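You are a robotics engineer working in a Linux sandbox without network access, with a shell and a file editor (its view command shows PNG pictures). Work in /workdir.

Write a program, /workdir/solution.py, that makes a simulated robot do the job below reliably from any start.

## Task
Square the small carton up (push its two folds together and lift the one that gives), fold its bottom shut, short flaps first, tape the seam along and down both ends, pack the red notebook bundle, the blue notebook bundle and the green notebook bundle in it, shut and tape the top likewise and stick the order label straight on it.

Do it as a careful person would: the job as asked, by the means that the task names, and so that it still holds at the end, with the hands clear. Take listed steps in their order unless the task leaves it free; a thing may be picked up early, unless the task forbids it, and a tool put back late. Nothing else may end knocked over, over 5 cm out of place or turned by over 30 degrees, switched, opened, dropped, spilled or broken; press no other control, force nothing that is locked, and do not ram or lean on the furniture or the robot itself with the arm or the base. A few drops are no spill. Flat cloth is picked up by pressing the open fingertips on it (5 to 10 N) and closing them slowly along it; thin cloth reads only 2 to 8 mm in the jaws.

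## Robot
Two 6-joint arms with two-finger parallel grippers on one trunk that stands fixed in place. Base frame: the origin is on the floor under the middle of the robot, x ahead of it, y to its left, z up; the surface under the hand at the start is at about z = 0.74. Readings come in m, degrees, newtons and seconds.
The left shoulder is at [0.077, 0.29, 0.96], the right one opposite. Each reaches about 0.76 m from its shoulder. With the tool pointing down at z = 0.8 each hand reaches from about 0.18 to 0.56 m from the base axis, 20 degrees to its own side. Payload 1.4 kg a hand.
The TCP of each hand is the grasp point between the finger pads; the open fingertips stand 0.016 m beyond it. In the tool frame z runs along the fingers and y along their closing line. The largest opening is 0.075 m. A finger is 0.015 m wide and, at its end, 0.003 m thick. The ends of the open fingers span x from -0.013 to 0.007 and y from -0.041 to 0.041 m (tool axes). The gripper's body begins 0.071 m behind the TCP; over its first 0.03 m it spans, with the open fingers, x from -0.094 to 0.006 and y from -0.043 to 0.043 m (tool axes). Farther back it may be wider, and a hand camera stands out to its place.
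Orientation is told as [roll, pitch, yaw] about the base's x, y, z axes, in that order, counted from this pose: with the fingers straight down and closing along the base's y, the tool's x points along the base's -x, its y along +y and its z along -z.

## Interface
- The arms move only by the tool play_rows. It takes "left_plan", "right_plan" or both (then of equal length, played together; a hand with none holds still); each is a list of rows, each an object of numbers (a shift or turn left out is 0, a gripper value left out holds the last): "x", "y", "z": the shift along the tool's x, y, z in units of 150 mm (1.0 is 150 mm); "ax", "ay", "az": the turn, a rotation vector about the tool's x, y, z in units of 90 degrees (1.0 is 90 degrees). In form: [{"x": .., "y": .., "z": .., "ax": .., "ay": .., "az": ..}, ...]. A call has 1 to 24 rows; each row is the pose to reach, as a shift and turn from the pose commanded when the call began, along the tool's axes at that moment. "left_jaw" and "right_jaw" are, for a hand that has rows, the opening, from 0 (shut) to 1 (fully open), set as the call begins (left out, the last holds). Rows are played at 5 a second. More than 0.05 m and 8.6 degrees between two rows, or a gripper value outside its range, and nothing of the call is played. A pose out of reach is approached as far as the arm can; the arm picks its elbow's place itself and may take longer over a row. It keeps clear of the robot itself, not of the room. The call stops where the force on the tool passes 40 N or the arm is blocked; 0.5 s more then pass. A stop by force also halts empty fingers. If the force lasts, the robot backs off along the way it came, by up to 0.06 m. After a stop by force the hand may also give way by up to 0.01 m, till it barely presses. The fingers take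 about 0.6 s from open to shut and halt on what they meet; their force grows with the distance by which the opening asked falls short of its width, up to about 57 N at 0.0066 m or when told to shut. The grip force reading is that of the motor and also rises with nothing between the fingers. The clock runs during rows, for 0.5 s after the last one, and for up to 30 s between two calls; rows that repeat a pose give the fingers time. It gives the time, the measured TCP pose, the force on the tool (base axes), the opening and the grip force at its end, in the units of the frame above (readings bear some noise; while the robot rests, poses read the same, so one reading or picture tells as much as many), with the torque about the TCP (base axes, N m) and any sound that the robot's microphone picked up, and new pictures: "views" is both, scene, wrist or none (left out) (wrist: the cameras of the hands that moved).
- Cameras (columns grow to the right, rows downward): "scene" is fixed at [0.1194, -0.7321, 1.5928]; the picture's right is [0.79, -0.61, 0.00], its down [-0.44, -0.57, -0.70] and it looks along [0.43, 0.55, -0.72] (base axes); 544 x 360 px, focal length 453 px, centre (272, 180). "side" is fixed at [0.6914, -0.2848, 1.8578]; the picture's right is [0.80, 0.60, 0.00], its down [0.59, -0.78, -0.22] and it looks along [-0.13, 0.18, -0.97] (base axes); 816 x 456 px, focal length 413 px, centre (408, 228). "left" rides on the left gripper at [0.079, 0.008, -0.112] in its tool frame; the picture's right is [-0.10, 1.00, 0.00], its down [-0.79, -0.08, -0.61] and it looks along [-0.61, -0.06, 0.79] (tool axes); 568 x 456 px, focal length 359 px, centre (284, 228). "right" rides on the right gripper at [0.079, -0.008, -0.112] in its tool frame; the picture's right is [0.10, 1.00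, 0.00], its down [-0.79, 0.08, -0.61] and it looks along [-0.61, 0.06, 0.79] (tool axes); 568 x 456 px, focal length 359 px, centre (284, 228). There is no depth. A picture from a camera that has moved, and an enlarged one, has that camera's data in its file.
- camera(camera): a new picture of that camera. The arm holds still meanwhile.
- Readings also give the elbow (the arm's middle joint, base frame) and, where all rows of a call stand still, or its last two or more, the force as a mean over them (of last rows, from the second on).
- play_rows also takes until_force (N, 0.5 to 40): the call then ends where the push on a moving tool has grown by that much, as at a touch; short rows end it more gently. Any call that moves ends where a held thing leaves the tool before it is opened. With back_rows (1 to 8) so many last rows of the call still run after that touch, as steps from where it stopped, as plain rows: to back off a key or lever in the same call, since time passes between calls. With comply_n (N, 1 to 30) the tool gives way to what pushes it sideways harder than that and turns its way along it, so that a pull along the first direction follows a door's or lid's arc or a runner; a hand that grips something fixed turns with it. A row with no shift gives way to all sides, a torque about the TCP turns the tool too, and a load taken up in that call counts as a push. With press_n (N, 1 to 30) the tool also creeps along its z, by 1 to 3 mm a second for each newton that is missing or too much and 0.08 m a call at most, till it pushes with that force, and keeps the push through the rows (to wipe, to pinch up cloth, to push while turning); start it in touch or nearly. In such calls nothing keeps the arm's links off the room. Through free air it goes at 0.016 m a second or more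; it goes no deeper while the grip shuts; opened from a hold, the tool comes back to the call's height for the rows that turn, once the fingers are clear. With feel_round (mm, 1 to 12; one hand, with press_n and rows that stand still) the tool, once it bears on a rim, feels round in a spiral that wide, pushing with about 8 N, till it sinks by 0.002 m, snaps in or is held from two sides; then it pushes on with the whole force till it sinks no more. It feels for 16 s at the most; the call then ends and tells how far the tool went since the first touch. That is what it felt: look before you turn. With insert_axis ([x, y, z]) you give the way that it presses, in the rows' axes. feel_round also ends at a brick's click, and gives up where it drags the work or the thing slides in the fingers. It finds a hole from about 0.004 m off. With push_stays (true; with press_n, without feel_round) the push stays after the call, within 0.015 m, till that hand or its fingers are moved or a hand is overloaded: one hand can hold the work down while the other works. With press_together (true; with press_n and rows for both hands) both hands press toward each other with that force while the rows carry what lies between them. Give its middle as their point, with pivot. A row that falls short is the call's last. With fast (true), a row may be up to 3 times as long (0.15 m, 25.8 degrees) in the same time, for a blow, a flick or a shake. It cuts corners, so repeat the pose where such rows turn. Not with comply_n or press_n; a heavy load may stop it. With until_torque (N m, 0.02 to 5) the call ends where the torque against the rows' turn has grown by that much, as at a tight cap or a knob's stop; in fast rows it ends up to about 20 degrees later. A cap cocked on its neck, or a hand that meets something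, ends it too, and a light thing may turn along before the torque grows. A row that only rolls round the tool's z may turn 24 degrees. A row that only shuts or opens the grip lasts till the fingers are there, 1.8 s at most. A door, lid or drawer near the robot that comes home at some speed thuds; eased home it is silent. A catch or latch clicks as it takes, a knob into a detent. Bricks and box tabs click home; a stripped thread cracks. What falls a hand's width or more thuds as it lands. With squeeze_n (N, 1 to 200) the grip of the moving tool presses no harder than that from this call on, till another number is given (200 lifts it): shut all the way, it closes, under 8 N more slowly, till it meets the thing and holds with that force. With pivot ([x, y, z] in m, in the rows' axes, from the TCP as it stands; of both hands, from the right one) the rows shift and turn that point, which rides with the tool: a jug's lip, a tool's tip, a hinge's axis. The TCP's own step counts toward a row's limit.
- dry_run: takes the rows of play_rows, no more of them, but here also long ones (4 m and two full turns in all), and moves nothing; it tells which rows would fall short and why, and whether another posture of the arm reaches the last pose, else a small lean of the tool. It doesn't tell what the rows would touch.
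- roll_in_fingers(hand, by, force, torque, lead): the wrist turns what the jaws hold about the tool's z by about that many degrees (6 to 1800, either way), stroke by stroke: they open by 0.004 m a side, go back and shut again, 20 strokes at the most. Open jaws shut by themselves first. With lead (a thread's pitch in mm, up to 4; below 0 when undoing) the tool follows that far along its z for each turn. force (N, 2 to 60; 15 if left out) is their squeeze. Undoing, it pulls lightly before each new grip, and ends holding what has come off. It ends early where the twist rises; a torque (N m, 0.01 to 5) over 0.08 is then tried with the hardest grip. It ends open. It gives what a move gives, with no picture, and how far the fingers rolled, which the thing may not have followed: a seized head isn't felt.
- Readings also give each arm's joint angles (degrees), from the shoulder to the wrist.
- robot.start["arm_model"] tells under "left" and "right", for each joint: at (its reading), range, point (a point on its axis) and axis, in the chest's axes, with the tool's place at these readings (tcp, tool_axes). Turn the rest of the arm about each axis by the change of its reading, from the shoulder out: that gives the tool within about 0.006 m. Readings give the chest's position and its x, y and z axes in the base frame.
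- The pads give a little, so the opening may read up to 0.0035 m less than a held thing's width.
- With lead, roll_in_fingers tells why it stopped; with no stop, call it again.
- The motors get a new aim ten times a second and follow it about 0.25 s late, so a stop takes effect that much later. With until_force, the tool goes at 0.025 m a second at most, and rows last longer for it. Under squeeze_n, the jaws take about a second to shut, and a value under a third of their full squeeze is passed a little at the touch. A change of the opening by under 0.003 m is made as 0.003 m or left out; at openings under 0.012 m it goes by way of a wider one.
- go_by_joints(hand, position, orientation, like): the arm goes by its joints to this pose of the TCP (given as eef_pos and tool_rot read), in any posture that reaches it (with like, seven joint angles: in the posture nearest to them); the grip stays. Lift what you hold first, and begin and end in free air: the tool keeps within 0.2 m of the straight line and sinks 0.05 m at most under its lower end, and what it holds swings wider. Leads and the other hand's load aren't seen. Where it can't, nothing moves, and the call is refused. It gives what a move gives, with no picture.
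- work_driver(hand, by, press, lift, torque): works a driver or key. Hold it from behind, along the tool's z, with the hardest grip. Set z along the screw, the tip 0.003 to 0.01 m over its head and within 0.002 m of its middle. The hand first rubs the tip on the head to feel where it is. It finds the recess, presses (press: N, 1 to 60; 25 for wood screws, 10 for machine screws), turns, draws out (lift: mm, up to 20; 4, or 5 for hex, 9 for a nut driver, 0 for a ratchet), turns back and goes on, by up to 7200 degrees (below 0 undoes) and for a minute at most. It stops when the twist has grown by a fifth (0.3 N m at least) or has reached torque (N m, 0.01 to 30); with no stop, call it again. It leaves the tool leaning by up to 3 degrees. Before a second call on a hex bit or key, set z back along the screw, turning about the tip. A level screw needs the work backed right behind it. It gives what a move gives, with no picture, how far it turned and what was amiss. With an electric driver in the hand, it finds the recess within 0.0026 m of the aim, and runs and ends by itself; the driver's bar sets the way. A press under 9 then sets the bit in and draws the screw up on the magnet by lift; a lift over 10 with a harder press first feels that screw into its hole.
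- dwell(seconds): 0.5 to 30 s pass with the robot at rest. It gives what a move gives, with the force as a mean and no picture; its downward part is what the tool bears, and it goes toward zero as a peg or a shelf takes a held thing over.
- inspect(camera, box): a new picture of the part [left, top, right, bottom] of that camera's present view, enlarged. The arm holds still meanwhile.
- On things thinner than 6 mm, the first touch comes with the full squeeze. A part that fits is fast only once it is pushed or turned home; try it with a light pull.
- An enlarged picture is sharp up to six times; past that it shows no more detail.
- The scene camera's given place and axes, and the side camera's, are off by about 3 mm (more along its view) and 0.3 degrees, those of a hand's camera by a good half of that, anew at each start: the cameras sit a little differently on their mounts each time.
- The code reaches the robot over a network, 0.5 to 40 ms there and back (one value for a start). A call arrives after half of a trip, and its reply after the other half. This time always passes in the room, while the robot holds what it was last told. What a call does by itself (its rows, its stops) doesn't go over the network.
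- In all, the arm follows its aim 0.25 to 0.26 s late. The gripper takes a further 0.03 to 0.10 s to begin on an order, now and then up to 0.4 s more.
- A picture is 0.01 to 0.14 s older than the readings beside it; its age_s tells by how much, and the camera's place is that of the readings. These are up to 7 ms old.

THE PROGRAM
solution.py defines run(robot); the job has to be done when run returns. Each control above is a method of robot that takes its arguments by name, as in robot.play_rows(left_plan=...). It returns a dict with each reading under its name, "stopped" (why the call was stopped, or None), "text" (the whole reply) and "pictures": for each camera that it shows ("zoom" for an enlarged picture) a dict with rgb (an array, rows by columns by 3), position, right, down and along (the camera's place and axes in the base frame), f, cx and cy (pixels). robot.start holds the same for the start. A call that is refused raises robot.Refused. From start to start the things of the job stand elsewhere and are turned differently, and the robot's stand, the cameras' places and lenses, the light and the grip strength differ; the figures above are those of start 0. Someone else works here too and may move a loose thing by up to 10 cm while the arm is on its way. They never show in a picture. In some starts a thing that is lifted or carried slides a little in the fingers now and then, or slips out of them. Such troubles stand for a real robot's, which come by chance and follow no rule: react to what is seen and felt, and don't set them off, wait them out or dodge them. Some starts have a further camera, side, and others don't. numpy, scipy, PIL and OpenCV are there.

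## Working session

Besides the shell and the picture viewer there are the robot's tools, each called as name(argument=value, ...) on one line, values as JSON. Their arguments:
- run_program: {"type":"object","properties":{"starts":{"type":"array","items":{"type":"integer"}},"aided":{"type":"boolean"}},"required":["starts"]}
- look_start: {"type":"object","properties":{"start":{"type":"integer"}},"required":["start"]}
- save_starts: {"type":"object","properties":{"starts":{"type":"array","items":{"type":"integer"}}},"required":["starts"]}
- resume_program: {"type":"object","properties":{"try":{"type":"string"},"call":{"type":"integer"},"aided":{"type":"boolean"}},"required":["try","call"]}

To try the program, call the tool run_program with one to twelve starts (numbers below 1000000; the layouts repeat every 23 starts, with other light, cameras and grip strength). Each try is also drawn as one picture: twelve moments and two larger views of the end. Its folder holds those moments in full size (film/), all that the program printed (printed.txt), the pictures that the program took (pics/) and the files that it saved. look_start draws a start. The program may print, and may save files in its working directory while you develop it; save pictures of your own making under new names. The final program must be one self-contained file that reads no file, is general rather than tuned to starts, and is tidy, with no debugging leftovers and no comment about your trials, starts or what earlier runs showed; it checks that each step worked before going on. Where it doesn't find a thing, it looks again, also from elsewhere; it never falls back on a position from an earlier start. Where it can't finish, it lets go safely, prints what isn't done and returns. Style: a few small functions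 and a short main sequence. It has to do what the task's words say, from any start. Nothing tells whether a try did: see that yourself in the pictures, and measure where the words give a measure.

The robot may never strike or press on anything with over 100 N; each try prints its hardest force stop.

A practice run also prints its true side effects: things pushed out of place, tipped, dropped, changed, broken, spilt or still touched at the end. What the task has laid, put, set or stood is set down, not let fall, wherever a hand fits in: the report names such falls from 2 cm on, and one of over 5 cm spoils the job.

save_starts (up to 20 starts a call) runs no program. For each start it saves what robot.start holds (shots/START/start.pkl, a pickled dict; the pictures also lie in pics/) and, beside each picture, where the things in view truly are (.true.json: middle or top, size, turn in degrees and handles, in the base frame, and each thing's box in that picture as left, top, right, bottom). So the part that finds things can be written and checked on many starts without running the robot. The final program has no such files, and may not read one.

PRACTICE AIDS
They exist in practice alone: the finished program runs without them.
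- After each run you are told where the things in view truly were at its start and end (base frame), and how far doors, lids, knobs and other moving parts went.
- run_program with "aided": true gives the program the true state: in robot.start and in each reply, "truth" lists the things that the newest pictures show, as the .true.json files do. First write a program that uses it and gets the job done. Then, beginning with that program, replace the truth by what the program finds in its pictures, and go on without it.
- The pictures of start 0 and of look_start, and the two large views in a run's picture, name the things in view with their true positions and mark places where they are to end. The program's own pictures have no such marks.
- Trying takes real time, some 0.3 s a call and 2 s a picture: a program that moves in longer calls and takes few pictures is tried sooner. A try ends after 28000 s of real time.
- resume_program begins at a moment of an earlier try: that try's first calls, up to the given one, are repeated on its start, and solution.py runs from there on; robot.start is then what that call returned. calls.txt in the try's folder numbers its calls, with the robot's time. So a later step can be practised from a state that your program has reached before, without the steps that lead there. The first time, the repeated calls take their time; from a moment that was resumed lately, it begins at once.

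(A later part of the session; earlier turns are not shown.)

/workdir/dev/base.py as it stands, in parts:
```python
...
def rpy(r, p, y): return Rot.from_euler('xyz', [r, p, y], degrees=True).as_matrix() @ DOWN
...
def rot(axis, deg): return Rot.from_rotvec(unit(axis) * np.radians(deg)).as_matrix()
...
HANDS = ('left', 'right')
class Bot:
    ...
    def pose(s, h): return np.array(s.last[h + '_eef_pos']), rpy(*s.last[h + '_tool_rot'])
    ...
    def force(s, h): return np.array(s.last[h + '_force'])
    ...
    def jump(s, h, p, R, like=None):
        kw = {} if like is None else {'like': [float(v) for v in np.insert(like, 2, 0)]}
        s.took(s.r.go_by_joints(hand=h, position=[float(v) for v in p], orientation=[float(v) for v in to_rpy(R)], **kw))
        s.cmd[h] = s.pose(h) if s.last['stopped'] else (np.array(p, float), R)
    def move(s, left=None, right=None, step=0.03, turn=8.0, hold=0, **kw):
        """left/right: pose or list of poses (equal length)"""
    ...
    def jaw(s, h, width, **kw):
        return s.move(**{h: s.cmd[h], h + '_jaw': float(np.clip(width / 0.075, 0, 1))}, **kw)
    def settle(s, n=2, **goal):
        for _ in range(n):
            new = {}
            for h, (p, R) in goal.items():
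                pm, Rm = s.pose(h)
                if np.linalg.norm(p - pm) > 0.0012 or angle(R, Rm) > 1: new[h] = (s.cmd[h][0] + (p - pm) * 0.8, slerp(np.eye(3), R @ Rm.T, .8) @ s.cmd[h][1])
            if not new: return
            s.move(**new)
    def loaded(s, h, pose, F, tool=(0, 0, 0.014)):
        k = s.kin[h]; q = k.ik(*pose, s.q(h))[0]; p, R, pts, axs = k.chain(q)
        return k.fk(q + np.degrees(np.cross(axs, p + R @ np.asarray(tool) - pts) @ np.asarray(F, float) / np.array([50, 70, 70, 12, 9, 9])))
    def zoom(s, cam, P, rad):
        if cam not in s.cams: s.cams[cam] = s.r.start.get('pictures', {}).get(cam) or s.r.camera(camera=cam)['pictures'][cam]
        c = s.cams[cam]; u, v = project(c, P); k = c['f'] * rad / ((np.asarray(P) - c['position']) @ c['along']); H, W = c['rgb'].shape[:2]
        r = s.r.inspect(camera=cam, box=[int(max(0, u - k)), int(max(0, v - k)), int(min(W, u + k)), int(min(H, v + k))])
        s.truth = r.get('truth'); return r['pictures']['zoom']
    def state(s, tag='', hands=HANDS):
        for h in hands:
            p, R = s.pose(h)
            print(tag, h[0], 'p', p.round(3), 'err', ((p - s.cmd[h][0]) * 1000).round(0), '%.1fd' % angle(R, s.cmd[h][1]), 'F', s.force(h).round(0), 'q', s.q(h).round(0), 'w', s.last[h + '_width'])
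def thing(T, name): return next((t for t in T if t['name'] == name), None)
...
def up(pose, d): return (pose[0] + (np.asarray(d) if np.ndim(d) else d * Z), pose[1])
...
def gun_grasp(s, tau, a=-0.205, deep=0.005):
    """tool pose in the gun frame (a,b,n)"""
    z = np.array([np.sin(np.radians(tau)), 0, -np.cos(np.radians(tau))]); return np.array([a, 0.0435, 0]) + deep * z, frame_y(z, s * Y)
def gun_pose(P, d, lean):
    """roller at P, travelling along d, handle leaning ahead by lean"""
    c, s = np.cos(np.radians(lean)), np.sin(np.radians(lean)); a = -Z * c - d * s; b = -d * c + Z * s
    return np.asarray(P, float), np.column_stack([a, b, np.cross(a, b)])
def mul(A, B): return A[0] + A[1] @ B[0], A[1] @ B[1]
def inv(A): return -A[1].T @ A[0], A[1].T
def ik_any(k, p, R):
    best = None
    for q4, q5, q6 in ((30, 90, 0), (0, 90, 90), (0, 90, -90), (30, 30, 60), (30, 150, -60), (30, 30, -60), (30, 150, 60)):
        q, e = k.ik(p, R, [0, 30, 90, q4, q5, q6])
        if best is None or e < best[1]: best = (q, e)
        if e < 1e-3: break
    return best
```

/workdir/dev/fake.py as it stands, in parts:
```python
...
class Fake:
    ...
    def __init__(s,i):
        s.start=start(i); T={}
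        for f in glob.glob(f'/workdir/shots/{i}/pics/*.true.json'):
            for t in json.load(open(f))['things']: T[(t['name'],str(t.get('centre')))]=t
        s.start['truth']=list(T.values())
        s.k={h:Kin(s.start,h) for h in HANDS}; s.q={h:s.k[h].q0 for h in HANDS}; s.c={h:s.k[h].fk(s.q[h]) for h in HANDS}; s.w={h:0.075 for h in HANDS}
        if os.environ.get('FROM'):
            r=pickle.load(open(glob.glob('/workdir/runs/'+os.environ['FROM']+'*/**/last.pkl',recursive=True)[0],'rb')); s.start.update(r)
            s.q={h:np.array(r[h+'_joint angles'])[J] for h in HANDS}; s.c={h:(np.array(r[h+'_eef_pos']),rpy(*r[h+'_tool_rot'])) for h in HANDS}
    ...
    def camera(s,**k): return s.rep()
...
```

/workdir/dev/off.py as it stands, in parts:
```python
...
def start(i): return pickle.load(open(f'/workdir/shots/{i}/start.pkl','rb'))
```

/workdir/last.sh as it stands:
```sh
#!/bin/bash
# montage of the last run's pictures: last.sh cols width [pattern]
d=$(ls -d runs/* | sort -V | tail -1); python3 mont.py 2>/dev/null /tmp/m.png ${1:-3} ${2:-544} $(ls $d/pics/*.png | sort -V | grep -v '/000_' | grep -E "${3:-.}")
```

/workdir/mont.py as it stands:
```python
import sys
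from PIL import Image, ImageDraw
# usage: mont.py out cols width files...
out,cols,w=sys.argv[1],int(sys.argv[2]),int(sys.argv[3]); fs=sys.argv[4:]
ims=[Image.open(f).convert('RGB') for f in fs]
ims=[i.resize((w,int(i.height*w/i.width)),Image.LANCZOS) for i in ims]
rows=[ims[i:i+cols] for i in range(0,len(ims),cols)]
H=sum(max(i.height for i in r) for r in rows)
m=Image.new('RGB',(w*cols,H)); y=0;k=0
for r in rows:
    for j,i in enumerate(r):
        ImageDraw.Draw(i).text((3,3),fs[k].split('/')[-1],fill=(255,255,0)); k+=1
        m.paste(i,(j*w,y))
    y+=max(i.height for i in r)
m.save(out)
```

View /tmp/m.png

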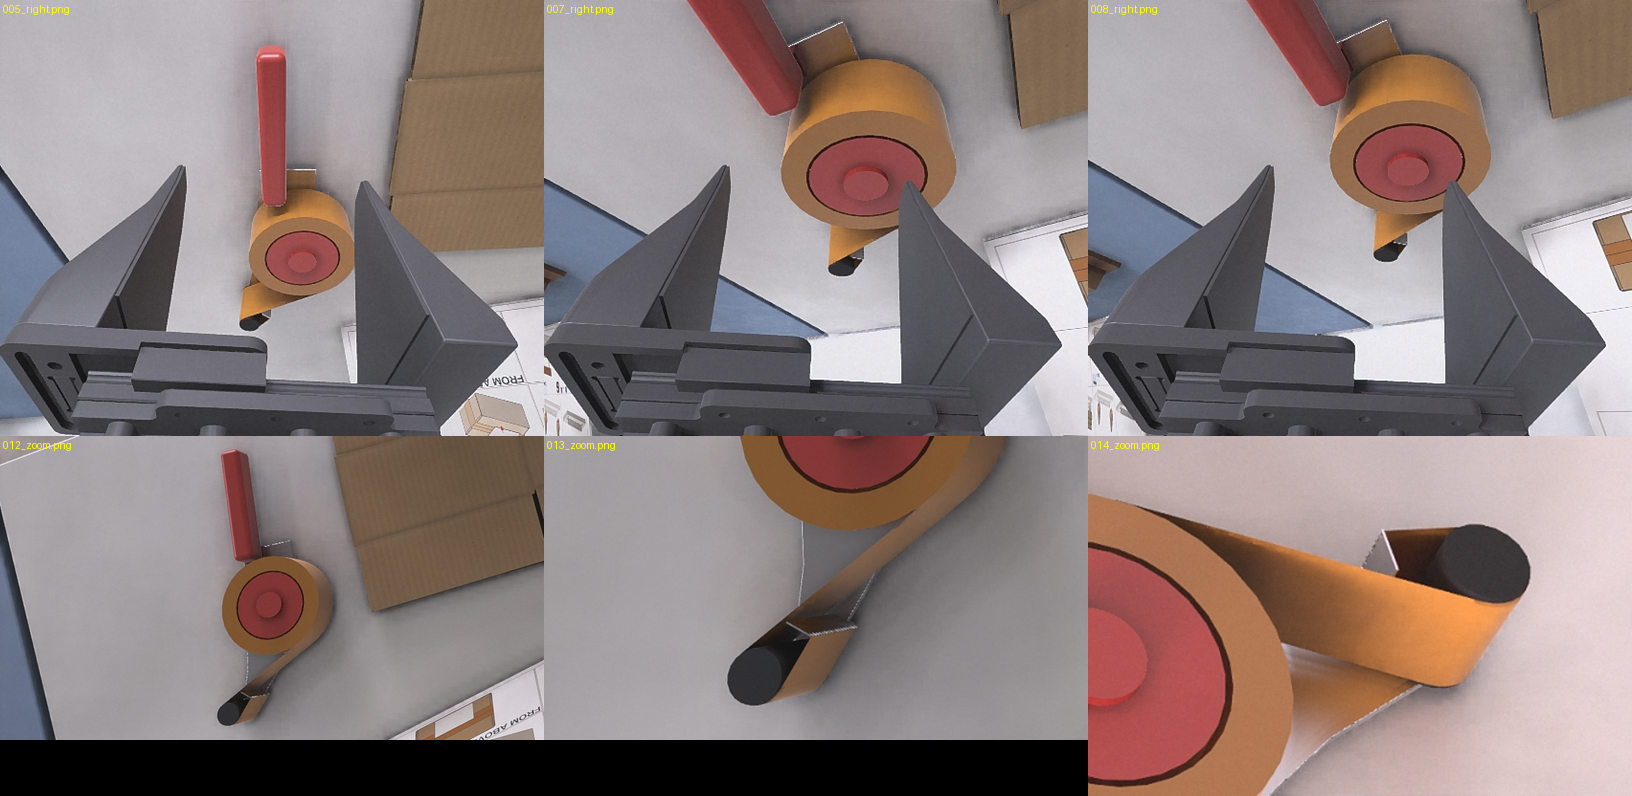

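```bash
cd /workdir; cat >> dev/base.py <<'E'
def gun_true(T):
    g = thing(T, 'red tape gun'); R = rot(Z, g['yaw']); return np.array(g['handles'][0]) - R @ [-0.23, 0.0435, 0], R
def gunlook(b, tag, P, rad=0.2, cam='side'):
    b.zoom(cam, P, rad); g = thing(b.truth, 'red tape gun'); print(tag, g and {k: v for k, v in g.items() if k not in ('box', 'name')}, [t['name'] for t in b.truth if 'tape' in t['name']])
E
cat dev/base.py - > solution.py <<'E'
def run(robot):
    b = Bot(robot); h = 'right'
    gunlook(b, 'start', (0.47, -0.57, 0.77))
    G = gun_true(b.truth); g = gun_grasp(1, 20, a=-0.21, deep=0.003)
    T = mul(G, g)
    b.move(right=[up(T, 0.15), up(T, 0.05)], left=(np.array([.25, .3, 1.0]), rpy(0, 0, 0)) and [(np.array([.28, .25, 1.0]), rpy(0, 0, 0))] * 2)
    b.settle(right=up(T, .05)); b.move(right=up(b.cmd[h], -.05)); b.settle(right=T); b.state('at', [h])
    b.jaw(h, 0, hold=3, views='wrist'); b.state('shut', [h])
    b.move(right=up(T, 0.06), hold=3, views='wrist'); b.state('lift', [h]); print(b.last['right_wrist_torque'])
    gunlook(b, 'lifted', (0.47, -0.57, 0.77))
    R2 = rot(Z, 42); G2 = (np.array([0.36, -0.63, 0.769]) - R2 @ [-0.23, 0.0435, 0], R2); T2 = mul(G2, g)
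    b.move(right=[up(T2, .06), T2]); b.state('down', [h])
    b.jaw(h, .075, hold=2); b.move(right=up(T2, .16))
    gunlook(b, 'turned', (0.47, -0.57, 0.77))
    G = gun_true(b.truth) if hasattr(robot, 'roll_in_fingers') else G2
    g = gun_grasp(-1, 20, a=-0.19, deep=0.003); T = mul(G, g)
    b.jump(h, *up(T, .15), like=ik_any(b.kin[h], *up(T, .15))[0])
    b.move(right=up(T, .05)); b.settle(right=up(T, .05)); b.move(right=up(b.cmd[h], -.05)); b.settle(right=T); b.state('at', [h])
    b.jaw(h, 0, hold=3, views='wrist'); b.state('shut', [h])
    b.move(right=up(T, 0.15), hold=3, views='wrist'); b.state('lift', [h])
    W = mul(gun_pose((0.45, -0.35, 0.83), Y, 30), g)
    b.jump(h, *W, like=ik_any(b.kin[h], *W)[0]); b.settle(right=W); b.move(right=b.cmd[h], views='both'); b.state('ready', [h])
    gunlook(b, 'ready', (0.45, -0.3, 0.85), cam='scene')
E
python3 dev/fake.py 2 v
```

```text
start None []
FAKE FAIL 'NoneType' object is not subscriptable [(173, 'G = gun_true(b.truth); g = gun_grasp(1, 20, a=-0.21, deep=0.003)'), (167, "g = thing(T, 'red tape gun'); R = rot(Z, g['yaw']); return np.array(g[")]
```

```bash
cd /workdir; python3 - <<'E'
s=open('dev/fake.py').read()
s=s.replace("        s.k={h:Kin","        if not thing(s.start['truth'],'red tape gun'): s.start['truth'].append(dict(name='red tape gun',centre=[.469,-.566,.769],yaw=10,tilt=0,handles=[[.38,-.599,.769]]))\n        s.k={h:Kin")
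open('dev/fake.py','w').write(s)
E
python3 dev/fake.py 2 v
```

```text
start {'centre': [0.469, -0.566, 0.769], 'yaw': 10, 'tilt': 0, 'handles': [[0.38, -0.599, 0.769]]} ['red tape gun']
at r p [ 0.4   -0.595  0.766] err [-0. -0.  0.] 0.1d F [0. 0. 0.] q [-42.  46.  89.  32.  74. -51.] w 0.075
shut r p [ 0.4   -0.595  0.766] err [-0. -0.  0.] 0.1d F [0. 0. 0.] q [-42.  46.  89.  32.  74. -51.] w 0.0
lift r p [ 0.4   -0.595  0.826] err [-0. -0.  0.] 0.1d F [0. 0. 0.] q [-42.  40.  85.  42.  74. -51.] w 0.0
[0.02, -0.02, -0.04]
lifted {'centre': [0.469, -0.566, 0.769], 'yaw': 10, 'tilt': 0, 'handles': [[0.38, -0.599, 0.769]]} ['red tape gun']
down r p [ 0.375 -0.616  0.766] err [-0. -0.  0.] 0.1d F [0. 0. 0.] q [-47.  50.  82.  48.  70. -89.] w 0.0
turned {'centre': [0.469, -0.566, 0.769], 'yaw': 10, 'tilt': 0, 'handles': [[0.38, -0.599, 0.769]]} ['red tape gun']
at r p [ 0.39  -0.603  0.766] err [0. 0. 0.] 0.0d F [0. 0. 0.] q [-55.  55.  80.  48.  70.  83.] w 0.075
shut r p [ 0.39  -0.603  0.766] err [0. 0. 0.] 0.0d F [0. 0. 0.] q [-55.  55.  80.  48.  70.  83.] w 0.0
lift r p [ 0.39  -0.603  0.916] err [0. 0. 0.] 0.0d F [0. 0. 0.] q [-55.  43.  65.  74.  70.  83.] w 0.0
ready r p [ 0.453 -0.293  1.015] err [0. 0. 0.] 0.0d F [0. 0. 0.] q [ 13. -15. 140. -16. 112. -24.] w 0.0
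ready {'centre': [0.469, -0.566, 0.769], 'yaw': 10, 'tilt': 0, 'handles': [[0.38, -0.599, 0.769]]} ['red tape gun']
fake ok
```

run_program(starts=[2], aided=true)

```text
start 2: the program crashed; ended at 0 s after 1 calls; force stops 0; side effects: none; picture: runs/018_start2/film.png
truly, at the start (base frame, m): small carton middle [0.435, -0.145, 0.742], turned -90.0 degrees; notebook bundle middle [0.307, 0.012, 0.786], turned 97.0 degrees; small carton inside top [0.385, -0.145, 0.823], turned -90.0 degrees; notebook bundle middle [0.405, 0.132, 0.786], turned -90.0 degrees; notebook bundle middle [0.492, 0.283, 0.786], turned 27.0 degrees; order label middle [0.59, 0.1, 0.815], turned -90.0 degrees; small carton left bottom flap middle [0.343, -0.115, 0.748], turned to 0.0 degrees (shut 90.0, open 0.0); small carton front bottom flap middle [0.339, -0.145, 0.742], turned to 0.0 degrees (shut 90.0, open 0.0); small carton left wall middle [0.435, -0.115, 0.748], turned to 2.0 degrees (shut 90.0, open 0.0); small carton back bottom flap middle [0.339, -0.305, 0.751], turned to 0.0 degrees (shut 90.0, open 0.0); small carton left top flap middle [0.527, -0.115, 0.748], turned to 0.0 degrees (shut 90.0, open 0.0); small carton right bottom flap middle [0.343, -0.335, 0.745], turned to -0.0 degrees (shut 90.0, open 0.0); small carton back wall middle [0.435, -0.305, 0.751], turned to 178.0 degrees (shut 90.0, open 0.0); small carton front top flap middle [0.531, -0.145, 0.742], turned to 0.0 degrees (shut 90.0, open 0.0); label feeder middle [0.616, 0.1, 0.777], turned -90.0 degrees; small carton right wall middle [0.435, -0.335, 0.745], turned to 2.0 degrees (shut 90.0, open 0.0)
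truly, at the end (base frame, m): small carton middle [0.435, -0.145, 0.742], turned -90.0 degrees; notebook bundle middle [0.307, 0.012, 0.786], turned 97.0 degrees; small carton inside top [0.385, -0.145, 0.823], turned -90.0 degrees; notebook bundle middle [0.405, 0.132, 0.786], turned -90.0 degrees; notebook bundle middle [0.492, 0.283, 0.786], turned 27.0 degrees; order label middle [0.59, 0.1, 0.815], turned -90.0 degrees; small carton left bottom flap middle [0.343, -0.115, 0.748], turned to 0.0 degrees (shut 90.0, open 0.0); small carton front bottom flap middle [0.339, -0.145, 0.742], turned to 0.0 degrees (shut 90.0, open 0.0); small carton left wall middle [0.435, -0.115, 0.748], turned to 2.0 degrees (shut 90.0, open 0.0); small carton back bottom flap middle [0.339, -0.305, 0.751], turned to 0.0 degrees (shut 90.0, open 0.0); small carton left top flap middle [0.527, -0.115, 0.748], turned to 0.0 degrees (shut 90.0, open 0.0); small carton right bottom flap middle [0.343, -0.335, 0.745], turned to -0.0 degrees (shut 90.0, open 0.0); small carton back wall middle [0.435, -0.305, 0.751], turned to 178.0 degrees (shut 90.0, open 0.0); small carton front top flap middle [0.531, -0.145, 0.742], turned to 0.0 degrees (shut 90.0, open 0.0); label feeder middle [0.616, 0.1, 0.777], turned -90.0 degrees; small carton right wall middle [0.435, -0.335, 0.745], turned to 2.0 degrees (shut 90.0, open 0.0)
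truly, parts that move: small carton left bottom flap turns from 90 (shut) to 0 (open) degrees: 0 at the start, 0 to 0 on the way, 0 at the end; small carton front bottom flap turns from 90 (shut) to 0 (open) degrees: 0 at the start, 0 to 0 on the way, 0 at the end; small carton left wall turns from 90 (shut) to 0 (open) degrees: 2 at the start, 2 to 2 on the way, 2 at the end; small carton back bottom flap turns from 90 (shut) to 0 (open) degrees: 0 at the start, 0 to 0 on the way, 0 at the end; small carton left top flap turns from 90 (shut) to 0 (open) degrees: 0 at the start, 0 to 0 on the way, 0 at the end; small carton right bottom flap turns from 90 (shut) to 0 (open) degrees: -0 at the start, -0 to -0 on the way, -0 at the end; small carton back wall turns from 90 (shut) to 0 (open) degrees: 178 at the start, 178 to 178 on the way, 178 at the end; small carton front top flap turns from 90 (shut) to 0 (open) degrees: 0 at the start, 0 to 0 on the way, 0 at the end
start None []
Traceback (most recent call last):
  File "solution.py", line 173, in run
    G = gun_true(b.truth); g = gun_grasp(1, 20, a=-0.21, deep=0.003)
  File "solution.py", line 167, in gun_true
    g = thing(T, 'red tape gun'); R = rot(Z, g['yaw']); return np.array(g['handles'][0]) - R @ [-0.23, 0.0435, 0], R
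                                             ~^^^^^^^
TypeError: 'NoneType' object is not subscriptable
```

```bash
cd /workdir; python3 - <<'E'
s=open('dev/base.py').read()
s=s.replace("    b.zoom(cam, P, rad); g = thing","    if cam in HANDS: b.truth = b.r.camera(camera=cam).get('truth')\n    else: b.zoom(cam, P, rad)\n    g = thing")
open('dev/base.py','w').write(s)
E
cat dev/base.py - > solution.py <<'E'
def run(robot):
    b = Bot(robot); h = 'right'
    R = rot(Z, 10); G = (np.array([0.38, -0.599, 0.769]) - R @ [-0.23, 0.0435, 0], R); g = gun_grasp(1, 20, a=-0.2, deep=0.003)
    T = mul(G, g)
    b.move(right=up(T, 0.2), left=(np.array([.28, .25, 1.0]), rpy(0, 0, 0)))
    gunlook(b, 'start', None, cam=h)
    b.move(right=up(T, 0.05))
    b.settle(right=up(T, .05)); b.move(right=up(b.cmd[h], -.05)); b.settle(right=T); b.state('at', [h])
    b.jaw(h, 0, hold=3, views='wrist'); b.state('shut', [h])
    b.move(right=up(T, 0.06), hold=3, views='wrist'); b.state('lift', [h]); print(b.last['right_wrist_torque'])
    gunlook(b, 'lifted', (0.47, -0.57, 0.77), cam='scene')
    R2 = rot(Z, 42); G2 = (np.array([0.36, -0.63, 0.769]) - R2 @ [-0.23, 0.0435, 0], R2); T2 = mul(G2, g)
    b.move(right=[up(T2, .06), T2]); b.state('down', [h])
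    b.jaw(h, .075, hold=2); b.move(right=up(T2, .16))
    gunlook(b, 'turned', None, cam=h)
    G = gun_true(b.truth) if hasattr(robot, 'roll_in_fingers') and thing(b.truth, 'red tape gun') else G2
    g = gun_grasp(-1, 20, a=-0.19, deep=0.003); T = mul(G, g)
    b.jump(h, *up(T, .15), like=ik_any(b.kin[h], *up(T, .15))[0])
    b.move(right=up(T, .05)); b.settle(right=up(T, .05)); b.move(right=up(b.cmd[h], -.05)); b.settle(right=T); b.state('at', [h])
    b.jaw(h, 0, hold=3, views='wrist'); b.state('shut', [h])
    b.move(right=up(T, 0.15), hold=3, views='wrist'); b.state('lift', [h])
    W = mul(gun_pose((0.45, -0.35, 0.83), Y, 30), g)
    b.jump(h, *W, like=ik_any(b.kin[h], *W)[0]); b.settle(right=W); b.move(right=b.cmd[h], views='both'); b.state('ready', [h])
    gunlook(b, 'ready', (0.45, -0.3, 0.85), cam='side')
E
python3 dev/fake.py 2
```

```text
fake ok
```

run_program(starts=[2], aided=true)

```text
start 2: the program crashed; ended at 29 s after 24 calls; force stops 0; side effects: tape gun is still touched; picture: runs/019_start2/film.png
truly, at the start (base frame, m): small carton middle [0.435, -0.145, 0.742], turned -90.0 degrees; notebook bundle middle [0.307, 0.012, 0.786], turned 97.0 degrees; small carton inside top [0.385, -0.145, 0.823], turned -90.0 degrees; notebook bundle middle [0.405, 0.132, 0.786], turned -90.0 degrees; notebook bundle middle [0.492, 0.283, 0.786], turned 27.0 degrees; order label middle [0.59, 0.1, 0.815], turned -90.0 degrees; small carton left bottom flap middle [0.343, -0.115, 0.748], turned to 0.0 degrees (shut 90.0, open 0.0); small carton front bottom flap middle [0.339, -0.145, 0.742], turned to 0.0 degrees (shut 90.0, open 0.0); small carton left wall middle [0.435, -0.115, 0.748], turned to 2.0 degrees (shut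 90.0, open 0.0); small carton back bottom flap middle [0.339, -0.305, 0.751], turned to 0.0 degrees (shut 90.0, open 0.0); small carton left top flap middle [0.527, -0.115, 0.748], turned to 0.0 degrees (shut 90.0, open 0.0); small carton right bottom flap middle [0.343, -0.335, 0.745], turned to -0.0 degrees (shut 90.0, open 0.0); small carton back wall middle [0.435, -0.305, 0.751], turned to 178.0 degrees (shut 90.0, open 0.0); small carton front top flap middle [0.531, -0.145, 0.742], turned to 0.0 degrees (shut 90.0, open 0.0); label feeder middle [0.616, 0.1, 0.777], turned -90.0 degrees; small carton right wall middle [0.435, -0.335, 0.745], turned to 2.0 degrees (shut 90.0, open 0.0)
truly, at the end (base frame, m): small carton middle [0.435, -0.145, 0.742], turned -90.0 degrees; notebook bundle middle [0.307, 0.012, 0.786], turned 97.0 degrees; small carton inside top [0.385, -0.145, 0.823], turned -90.0 degrees; notebook bundle middle [0.405, 0.132, 0.786], turned -90.0 degrees; notebook bundle middle [0.492, 0.283, 0.786], turned 27.0 degrees; order label middle [0.59, 0.1, 0.815], turned -90.0 degrees; red tape gun middle [0.409, -0.561, 0.89], turned 41.0 degrees; small carton right bottom flap middle [0.343, -0.335, 0.745], turned to -0.0 degrees (shut 90.0, open 0.0); small carton right wall middle [0.435, -0.335, 0.745], turned to 2.0 degrees (shut 90.0, open 0.0); small carton back bottom flap middle [0.339, -0.305, 0.751], turned to 0.0 degrees (shut 90.0, open 0.0); small carton back wall middle [0.435, -0.305, 0.751], turned to 178.0 degrees (shut 90.0, open 0.0); small carton back top flap middle [0.531, -0.305, 0.751], turned to 0.0 degrees (shut 90.0, open 0.0); parts bin middle [0.22, 0.64, 1.093], turned 0.0 degrees; label feeder middle [0.616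, 0.1, 0.777], turned -90.0 degrees; small carton left bottom flap middle [0.343, -0.115, 0.748], turned to 0.0 degrees (shut 90.0, open 0.0)
truly, parts that move: small carton left bottom flap turns from 90 (shut) to 0 (open) degrees: 0 at the start, 0 to 0 on the way, 0 at the end; small carton front bottom flap turns from 90 (shut) to 0 (open) degrees: 0 at the start, 0 to 0 on the way, 0 at the end; small carton left wall turns from 90 (shut) to 0 (open) degrees: 2 at the start, 2 to 2 on the way, 2 at the end; small carton back bottom flap turns from 90 (shut) to 0 (open) degrees: 0 at the start, 0 to 0 on the way, 0 at the end; small carton left top flap turns from 90 (shut) to 0 (open) degrees: 0 at the start, 0 to 0 on the way, 0 at the end; small carton right bottom flap turns from 90 (shut) to 0 (open) degrees: -0 at the start, -0 to -0 on the way, -0 at the end; small carton back wall turns from 90 (shut) to 0 (open) degrees: 178 at the start, 178 to 178 on the way, 178 at the end; small carton front top flap turns from 90 (shut) to 0 (open) degrees: 0 at the start, 0 to 0 on the way, 0 at the end
start {'centre': [0.469, -0.566, 0.769], 'size': [0.307, 0.125, 0.058], 'yaw': 10.0, 'tilt': 0, 'foot_top_z': [0.74, 0.798], 'handles': [[0.38, -0.599, 0.769]]} ['red tape gun']
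at r p [ 0.41  -0.593  0.763] err [ 1. -1.  1.] 0.3d F [ 1. -0.  0.] q [-42.  48.  88.  32.  74. -50.] w 0.0751
shut r p [ 0.41  -0.593  0.763] err [ 1. -1.  1.] 0.3d F [-1.  0. -0.] q [-42.  48.  88.  32.  74. -50.] w 0.0217
lift r p [ 0.395 -0.585  0.802] err [-15.   9. -24.] 4.7d F [ 0.  1. -6.] q [-41.  44.  84.  44.  76. -50.] w 0.0217
[-0.11, 0.29, -0.02]
lifted {'centre': [0.454, -0.558, 0.804], 'size': [0.307, 0.125, 0.058], 'yaw': 8.0, 'tilt': 4, 'foot_top_z': [0.763, 0.845], 'handles': [[0.364, -0.588, 0.81]]} ['red tape gun']
down r p [ 0.382 -0.613  0.769] err [-1. -3.  2.] 1.6d F [ 2. -2. -2.] q [-46.  50.  82.  47.  72. -88.] w 0.0217
turned {'centre': [0.417, -0.557, 0.769], 'size': [0.307, 0.125, 0.058], 'yaw': 42.0, 'tilt': 0, 'foot_top_z': [0.74, 0.798], 'handles': [[0.359, -0.632, 0.769]]} ['red tape gun']
at r p [ 0.389 -0.604  0.765] err [ 1. -1.  3.] 0.6d F [0. 1. 1.] q [-55.  55.  80.  48.  70.  83.] w 0.0751
shut r p [ 0.389 -0.604  0.765] err [ 1. -1.  3.] 0.7d F [-1.  2.  1.] q [-55.  55.  79.  48.  70.  82.] w 0.0217
lift r p [ 0.383 -0.606  0.889] err [ -7.  -1. -27.] 3.9d F [-0. -0. -6.] q [-55.  46.  66.  73.  74.  83.] w 0.0217
Traceback (most recent call last):
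  File "solution.py", line 194, in run
    b.jump(h, *W, like=ik_any(b.kin[h], *W)[0]); b.settle(right=W); b.move(right=b.cmd[h], views='both'); b.state('ready', [h])
    ~~~~~~^^^^^^^^^^^^^^^^^^^^^^^^^^^^^^^^^^^^^
  File "solution.py", line 75, in jump
    s.took(s.r.go_by_joints(hand=h, position=[float(v) for v in p], orientation=[float(v) for v in to_rpy(R)], **kw))
           ~~~~~~~~~~~~~~~~^^^^^^^^^^^^^^^^^^^^^^^^^^^^^^^^^^^^^^^^^^^^^^^^^^^^^^^^^^^^^^^^^^^^^^^^^^^^^^^^^^^^^^^^^
Refused: it found no way there; nothing moved
```

```bash
cd /workdir; ./last.sh 3 500
```

```text
(no output)
```

View /tmp/m.png

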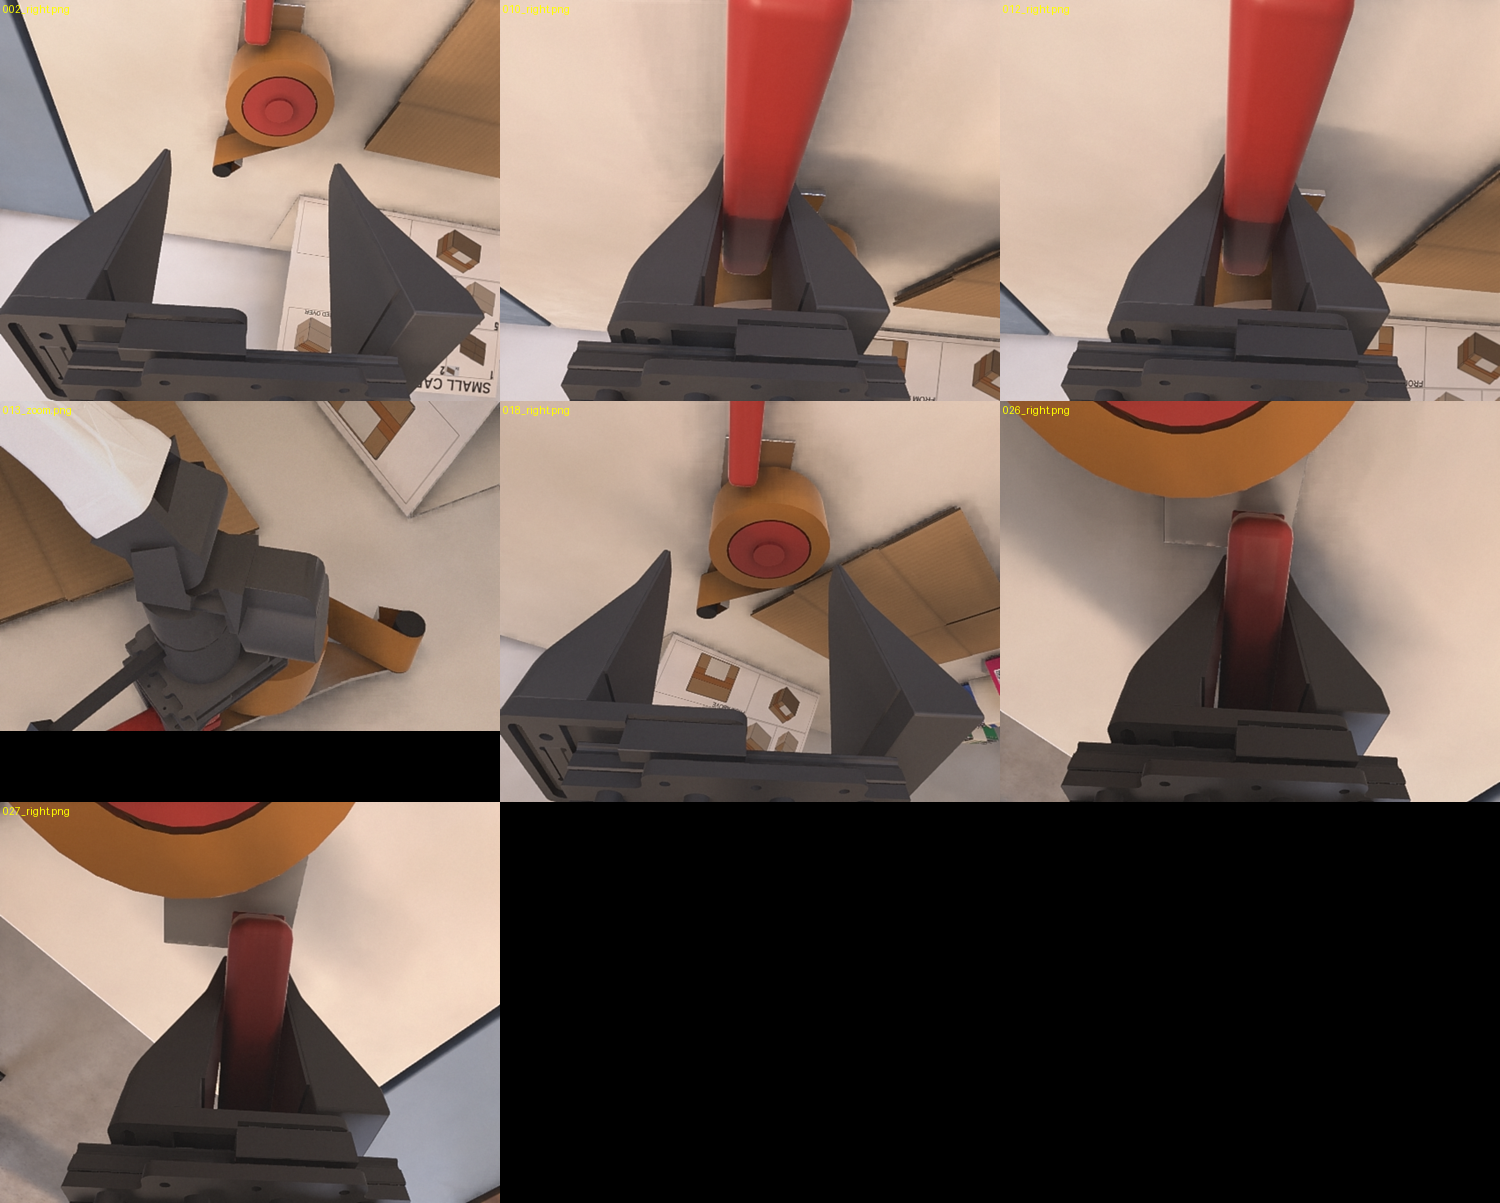

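```bash
cd /workdir; tail -3 runs/019_start2/calls.txt; cat dev/base.py - > solution.py <<'E'
def run(robot):
    b = Bot(robot); h = 'right'
    g = gun_grasp(-1, 20, a=-0.19, deep=0.003); tip = inv(g)[0]
    def W(y, z, lean, F=(0, 0, 0)): return b.loaded(h, b.loaded(h, mul(gun_pose((0.45, y, z), Y, lean), g), (0, 0, 4.5), mul(inv(g), (np.array([-.12, .05, 0]), np.eye(3)))[0]), F, tip)
    def rep(tag, pic=True):
        G = mul(b.pose(h), inv(g)); print(tag, 'roller', G[0].round(3), 'n', G[1][:, 2].round(2), 'lean %.0f' % np.degrees(np.arcsin(G[1][2, 1])), 'F', b.force(h), b.last['right_width'])
        if pic: gunlook(b, tag, G[0] - .03 * Y, 0.1, cam='scene')
    b.move(right=up(b.cmd[h], (0.0, 0.05, 0.03)))
    b.move(right=W(-.39, .87, 30)); b.move(right=W(-.39, .80, 30), views='both'); rep('ready')
    b.move(right=W(-.39, .765, 30), step=.01); rep('touch', 0)
    b.move(right=W(-.39, .765, 30, (0, 0, -8)), step=.005); rep('press')
    b.move(right=[W(y, .765, 30, (0, 0, -8)) for y in np.linspace(-.38, -.33, 6)]); rep('roll')
    b.move(right=[W(y, .765, 30, (0, 0, -8)) for y in np.linspace(-.32, -.28, 5)]); rep('roll2')
    b.move(right=W(-.28, .77, 30), step=.005); rep('light', 0)
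    b.move(right=W(-.22, .79, 30), step=.005); rep('air')
    b.move(right=W(-.25, .79, 30), step=.005); rep('back')
E
FROM=019 python3 dev/fake.py 2
```

```text
21 24.7 s play_rows
22 26.4 s play_rows
23 28.8 s play_rows
fake ok
```

resume_program(try="019_start2", call=23, aided=true)

```text
start 2: the program ran to its end; ended at 53 s after 17 calls; force stops 0; side effects: tape gun is still touched; picture: runs/020_start2/film.png
truly, at the start (base frame, m): small carton middle [0.435, -0.145, 0.742], turned -90.0 degrees; notebook bundle middle [0.307, 0.012, 0.786], turned 97.0 degrees; small carton inside top [0.385, -0.145, 0.823], turned -90.0 degrees; notebook bundle middle [0.405, 0.132, 0.786], turned -90.0 degrees; notebook bundle middle [0.492, 0.283, 0.786], turned 27.0 degrees; order label middle [0.59, 0.1, 0.815], turned -90.0 degrees; small carton left bottom flap middle [0.343, -0.115, 0.748], turned to 0.0 degrees (shut 90.0, open 0.0); small carton front bottom flap middle [0.339, -0.145, 0.742], turned to 0.0 degrees (shut 90.0, open 0.0); small carton left wall middle [0.435, -0.115, 0.748], turned to 2.0 degrees (shut 90.0, open 0.0); small carton back bottom flap middle [0.339, -0.305, 0.751], turned to 0.0 degrees (shut 90.0, open 0.0); small carton left top flap middle [0.527, -0.115, 0.748], turned to 0.0 degrees (shut 90.0, open 0.0); small carton right bottom flap middle [0.343, -0.335, 0.745], turned to -0.0 degrees (shut 90.0, open 0.0); small carton back wall middle [0.435, -0.305, 0.751], turned to 178.0 degrees (shut 90.0, open 0.0); small carton front top flap middle [0.531, -0.145, 0.742], turned to 0.0 degrees (shut 90.0, open 0.0); label feeder middle [0.616, 0.1, 0.777], turned -90.0 degrees; small carton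 right wall middle [0.435, -0.335, 0.745], turned to 2.0 degrees (shut 90.0, open 0.0)
truly, at the end (base frame, m): small carton middle [0.435, -0.145, 0.742], turned -90.0 degrees; notebook bundle middle [0.307, 0.012, 0.786], turned 97.0 degrees; small carton inside top [0.385, -0.145, 0.823], turned -90.0 degrees; notebook bundle middle [0.405, 0.132, 0.786], turned -90.0 degrees; notebook bundle middle [0.492, 0.283, 0.786], turned 27.0 degrees; order label middle [0.59, 0.1, 0.815], turned -90.0 degrees; red tape gun middle [0.439, -0.225, 0.977], turned -84.0 degrees; small carton left wall middle [0.435, -0.115, 0.748], turned to 2.0 degrees (shut 90.0, open 0.0); small carton left top flap middle [0.527, -0.115, 0.748], turned to 0.0 degrees (shut 90.0, open 0.0); small carton front top flap middle [0.531, -0.145, 0.742], turned to -0.0 degrees (shut 90.0, open 0.0); small carton back wall middle [0.435, -0.305, 0.751], turned to 178.0 degrees (shut 90.0, open 0.0); small carton left bottom flap middle [0.343, -0.115, 0.748], turned to 0.0 degrees (shut 90.0, open 0.0); small carton front bottom flap middle [0.339, -0.145, 0.742], turned to -0.0 degrees (shut 90.0, open 0.0); small carton back top flap middle [0.531, -0.305, 0.751], turned to 0.0 degrees (shut 90.0, open 0.0); small carton right wall middle [0.435, -0.335, 0.745], turned to 2.0 degrees (shut 90.0, open 0.0); small carton back bottom flap middle [0.339, -0.305, 0.751], turned to 0.0 degrees (shut 90.0, open 0.0)
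truly, parts that move: small carton left bottom flap turns from 90 (shut) to 0 (open) degrees: 0 at the start, 0 to 0 on the way, 0 at the end; small carton front bottom flap turns from 90 (shut) to 0 (open) degrees: 0 at the start, 0 to 0 on the way, -0 at the end; small carton left wall turns from 90 (shut) to 0 (open) degrees: 2 at the start, 2 to 2 on the way, 2 at the end; small carton back bottom flap turns from 90 (shut) to 0 (open) degrees: 0 at the start, 0 to 0 on the way, 0 at the end; small carton left top flap turns from 90 (shut) to 0 (open) degrees: 0 at the start, 0 to 0 on the way, 0 at the end; small carton right bottom flap turns from 90 (shut) to 0 (open) degrees: -0 at the start, -0 to -0 on the way, 0 at the end; small carton back wall turns from 90 (shut) to 0 (open) degrees: 178 at the start, 178 to 178 on the way, 178 at the end; small carton front top flap turns from 90 (shut) to 0 (open) degrees: 0 at the start, 0 to 0 on the way, -0 at the end
ready roller [ 0.462 -0.389  0.838] n [-1.    0.01 -0.07] lean 29 F [ 2.  -0.5  0.2] 0.0217
ready {'centre': [0.436, -0.373, 0.988], 'size': [0.307, 0.125, 0.058], 'yaw': -85.0, 'tilt': 94, 'foot_top_z': [0.822, 1.155], 'handles': [[0.433, -0.314, 1.063]]} ['red tape gun']
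touch roller [ 0.466 -0.388  0.803] n [-1.    0.01 -0.07] lean 29 F [-0.3 -0.7 -0.7] 0.0217
press roller [ 0.421 -0.38   0.757] n [-1.    0.01  0.07] lean 28 F [-3.7 -2.2 -0.9] 0.0217
press {'centre': [0.417, -0.369, 0.91], 'size': [0.307, 0.125, 0.058], 'yaw': -101.0, 'tilt': 86, 'foot_top_z': [0.743, 1.077], 'handles': [[0.425, -0.312, 0.986]]} ['red tape gun']
roll roller [ 0.421 -0.333  0.758] n [-1.    0.    0.07] lean 30 F [-4.4 -2.  -2.2] 0.0217
roll {'centre': [0.416, -0.316, 0.911], 'size': [0.307, 0.125, 0.058], 'yaw': -99.0, 'tilt': 87, 'foot_top_z': [0.745, 1.077], 'handles': [[0.423, -0.257, 0.984]]} ['red tape gun']
roll2 roller [ 0.425 -0.286  0.759] n [-1.   -0.01  0.06] lean 31 F [-5.  -4.  -0.1] 0.0217
roll2 {'centre': [0.419, -0.267, 0.912], 'size': [0.307, 0.125, 0.058], 'yaw': -97.0, 'tilt': 87, 'foot_top_z': [0.747, 1.078], 'handles': [[0.425, -0.206, 0.985]]} ['red tape gun']
light roller [ 0.459 -0.281  0.795] n [-1.    0.   -0.05] lean 30 F [-0.4 -0.7 -9.4] 0.0217
air roller [ 0.465 -0.221  0.827] n [-1.    0.   -0.08] lean 30 F [-2.9 -3.8 -4.6] 0.0217
air {'centre': [0.437, -0.203, 0.978], 'size': [0.307, 0.125, 0.058], 'yaw': -83.0, 'tilt': 95, 'foot_top_z': [0.812, 1.145], 'handles': [[0.433, -0.143, 1.052]]} ['red tape gun']
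back roller [ 0.466 -0.244  0.825] n [-1.    0.01 -0.07] lean 29 F [ 2.2  1.5 -2.9] 0.0217
back {'centre': [0.439, -0.225, 0.977], 'size': [0.307, 0.125, 0.058], 'yaw': -84.0, 'tilt': 95, 'foot_top_z': [0.81, 1.143], 'handles': [[0.436, -0.166, 1.051]]} ['red tape gun']
```

```bash
cd /workdir; ./last.sh 3 500 'zoom|side'
```

```text
(no output)
```

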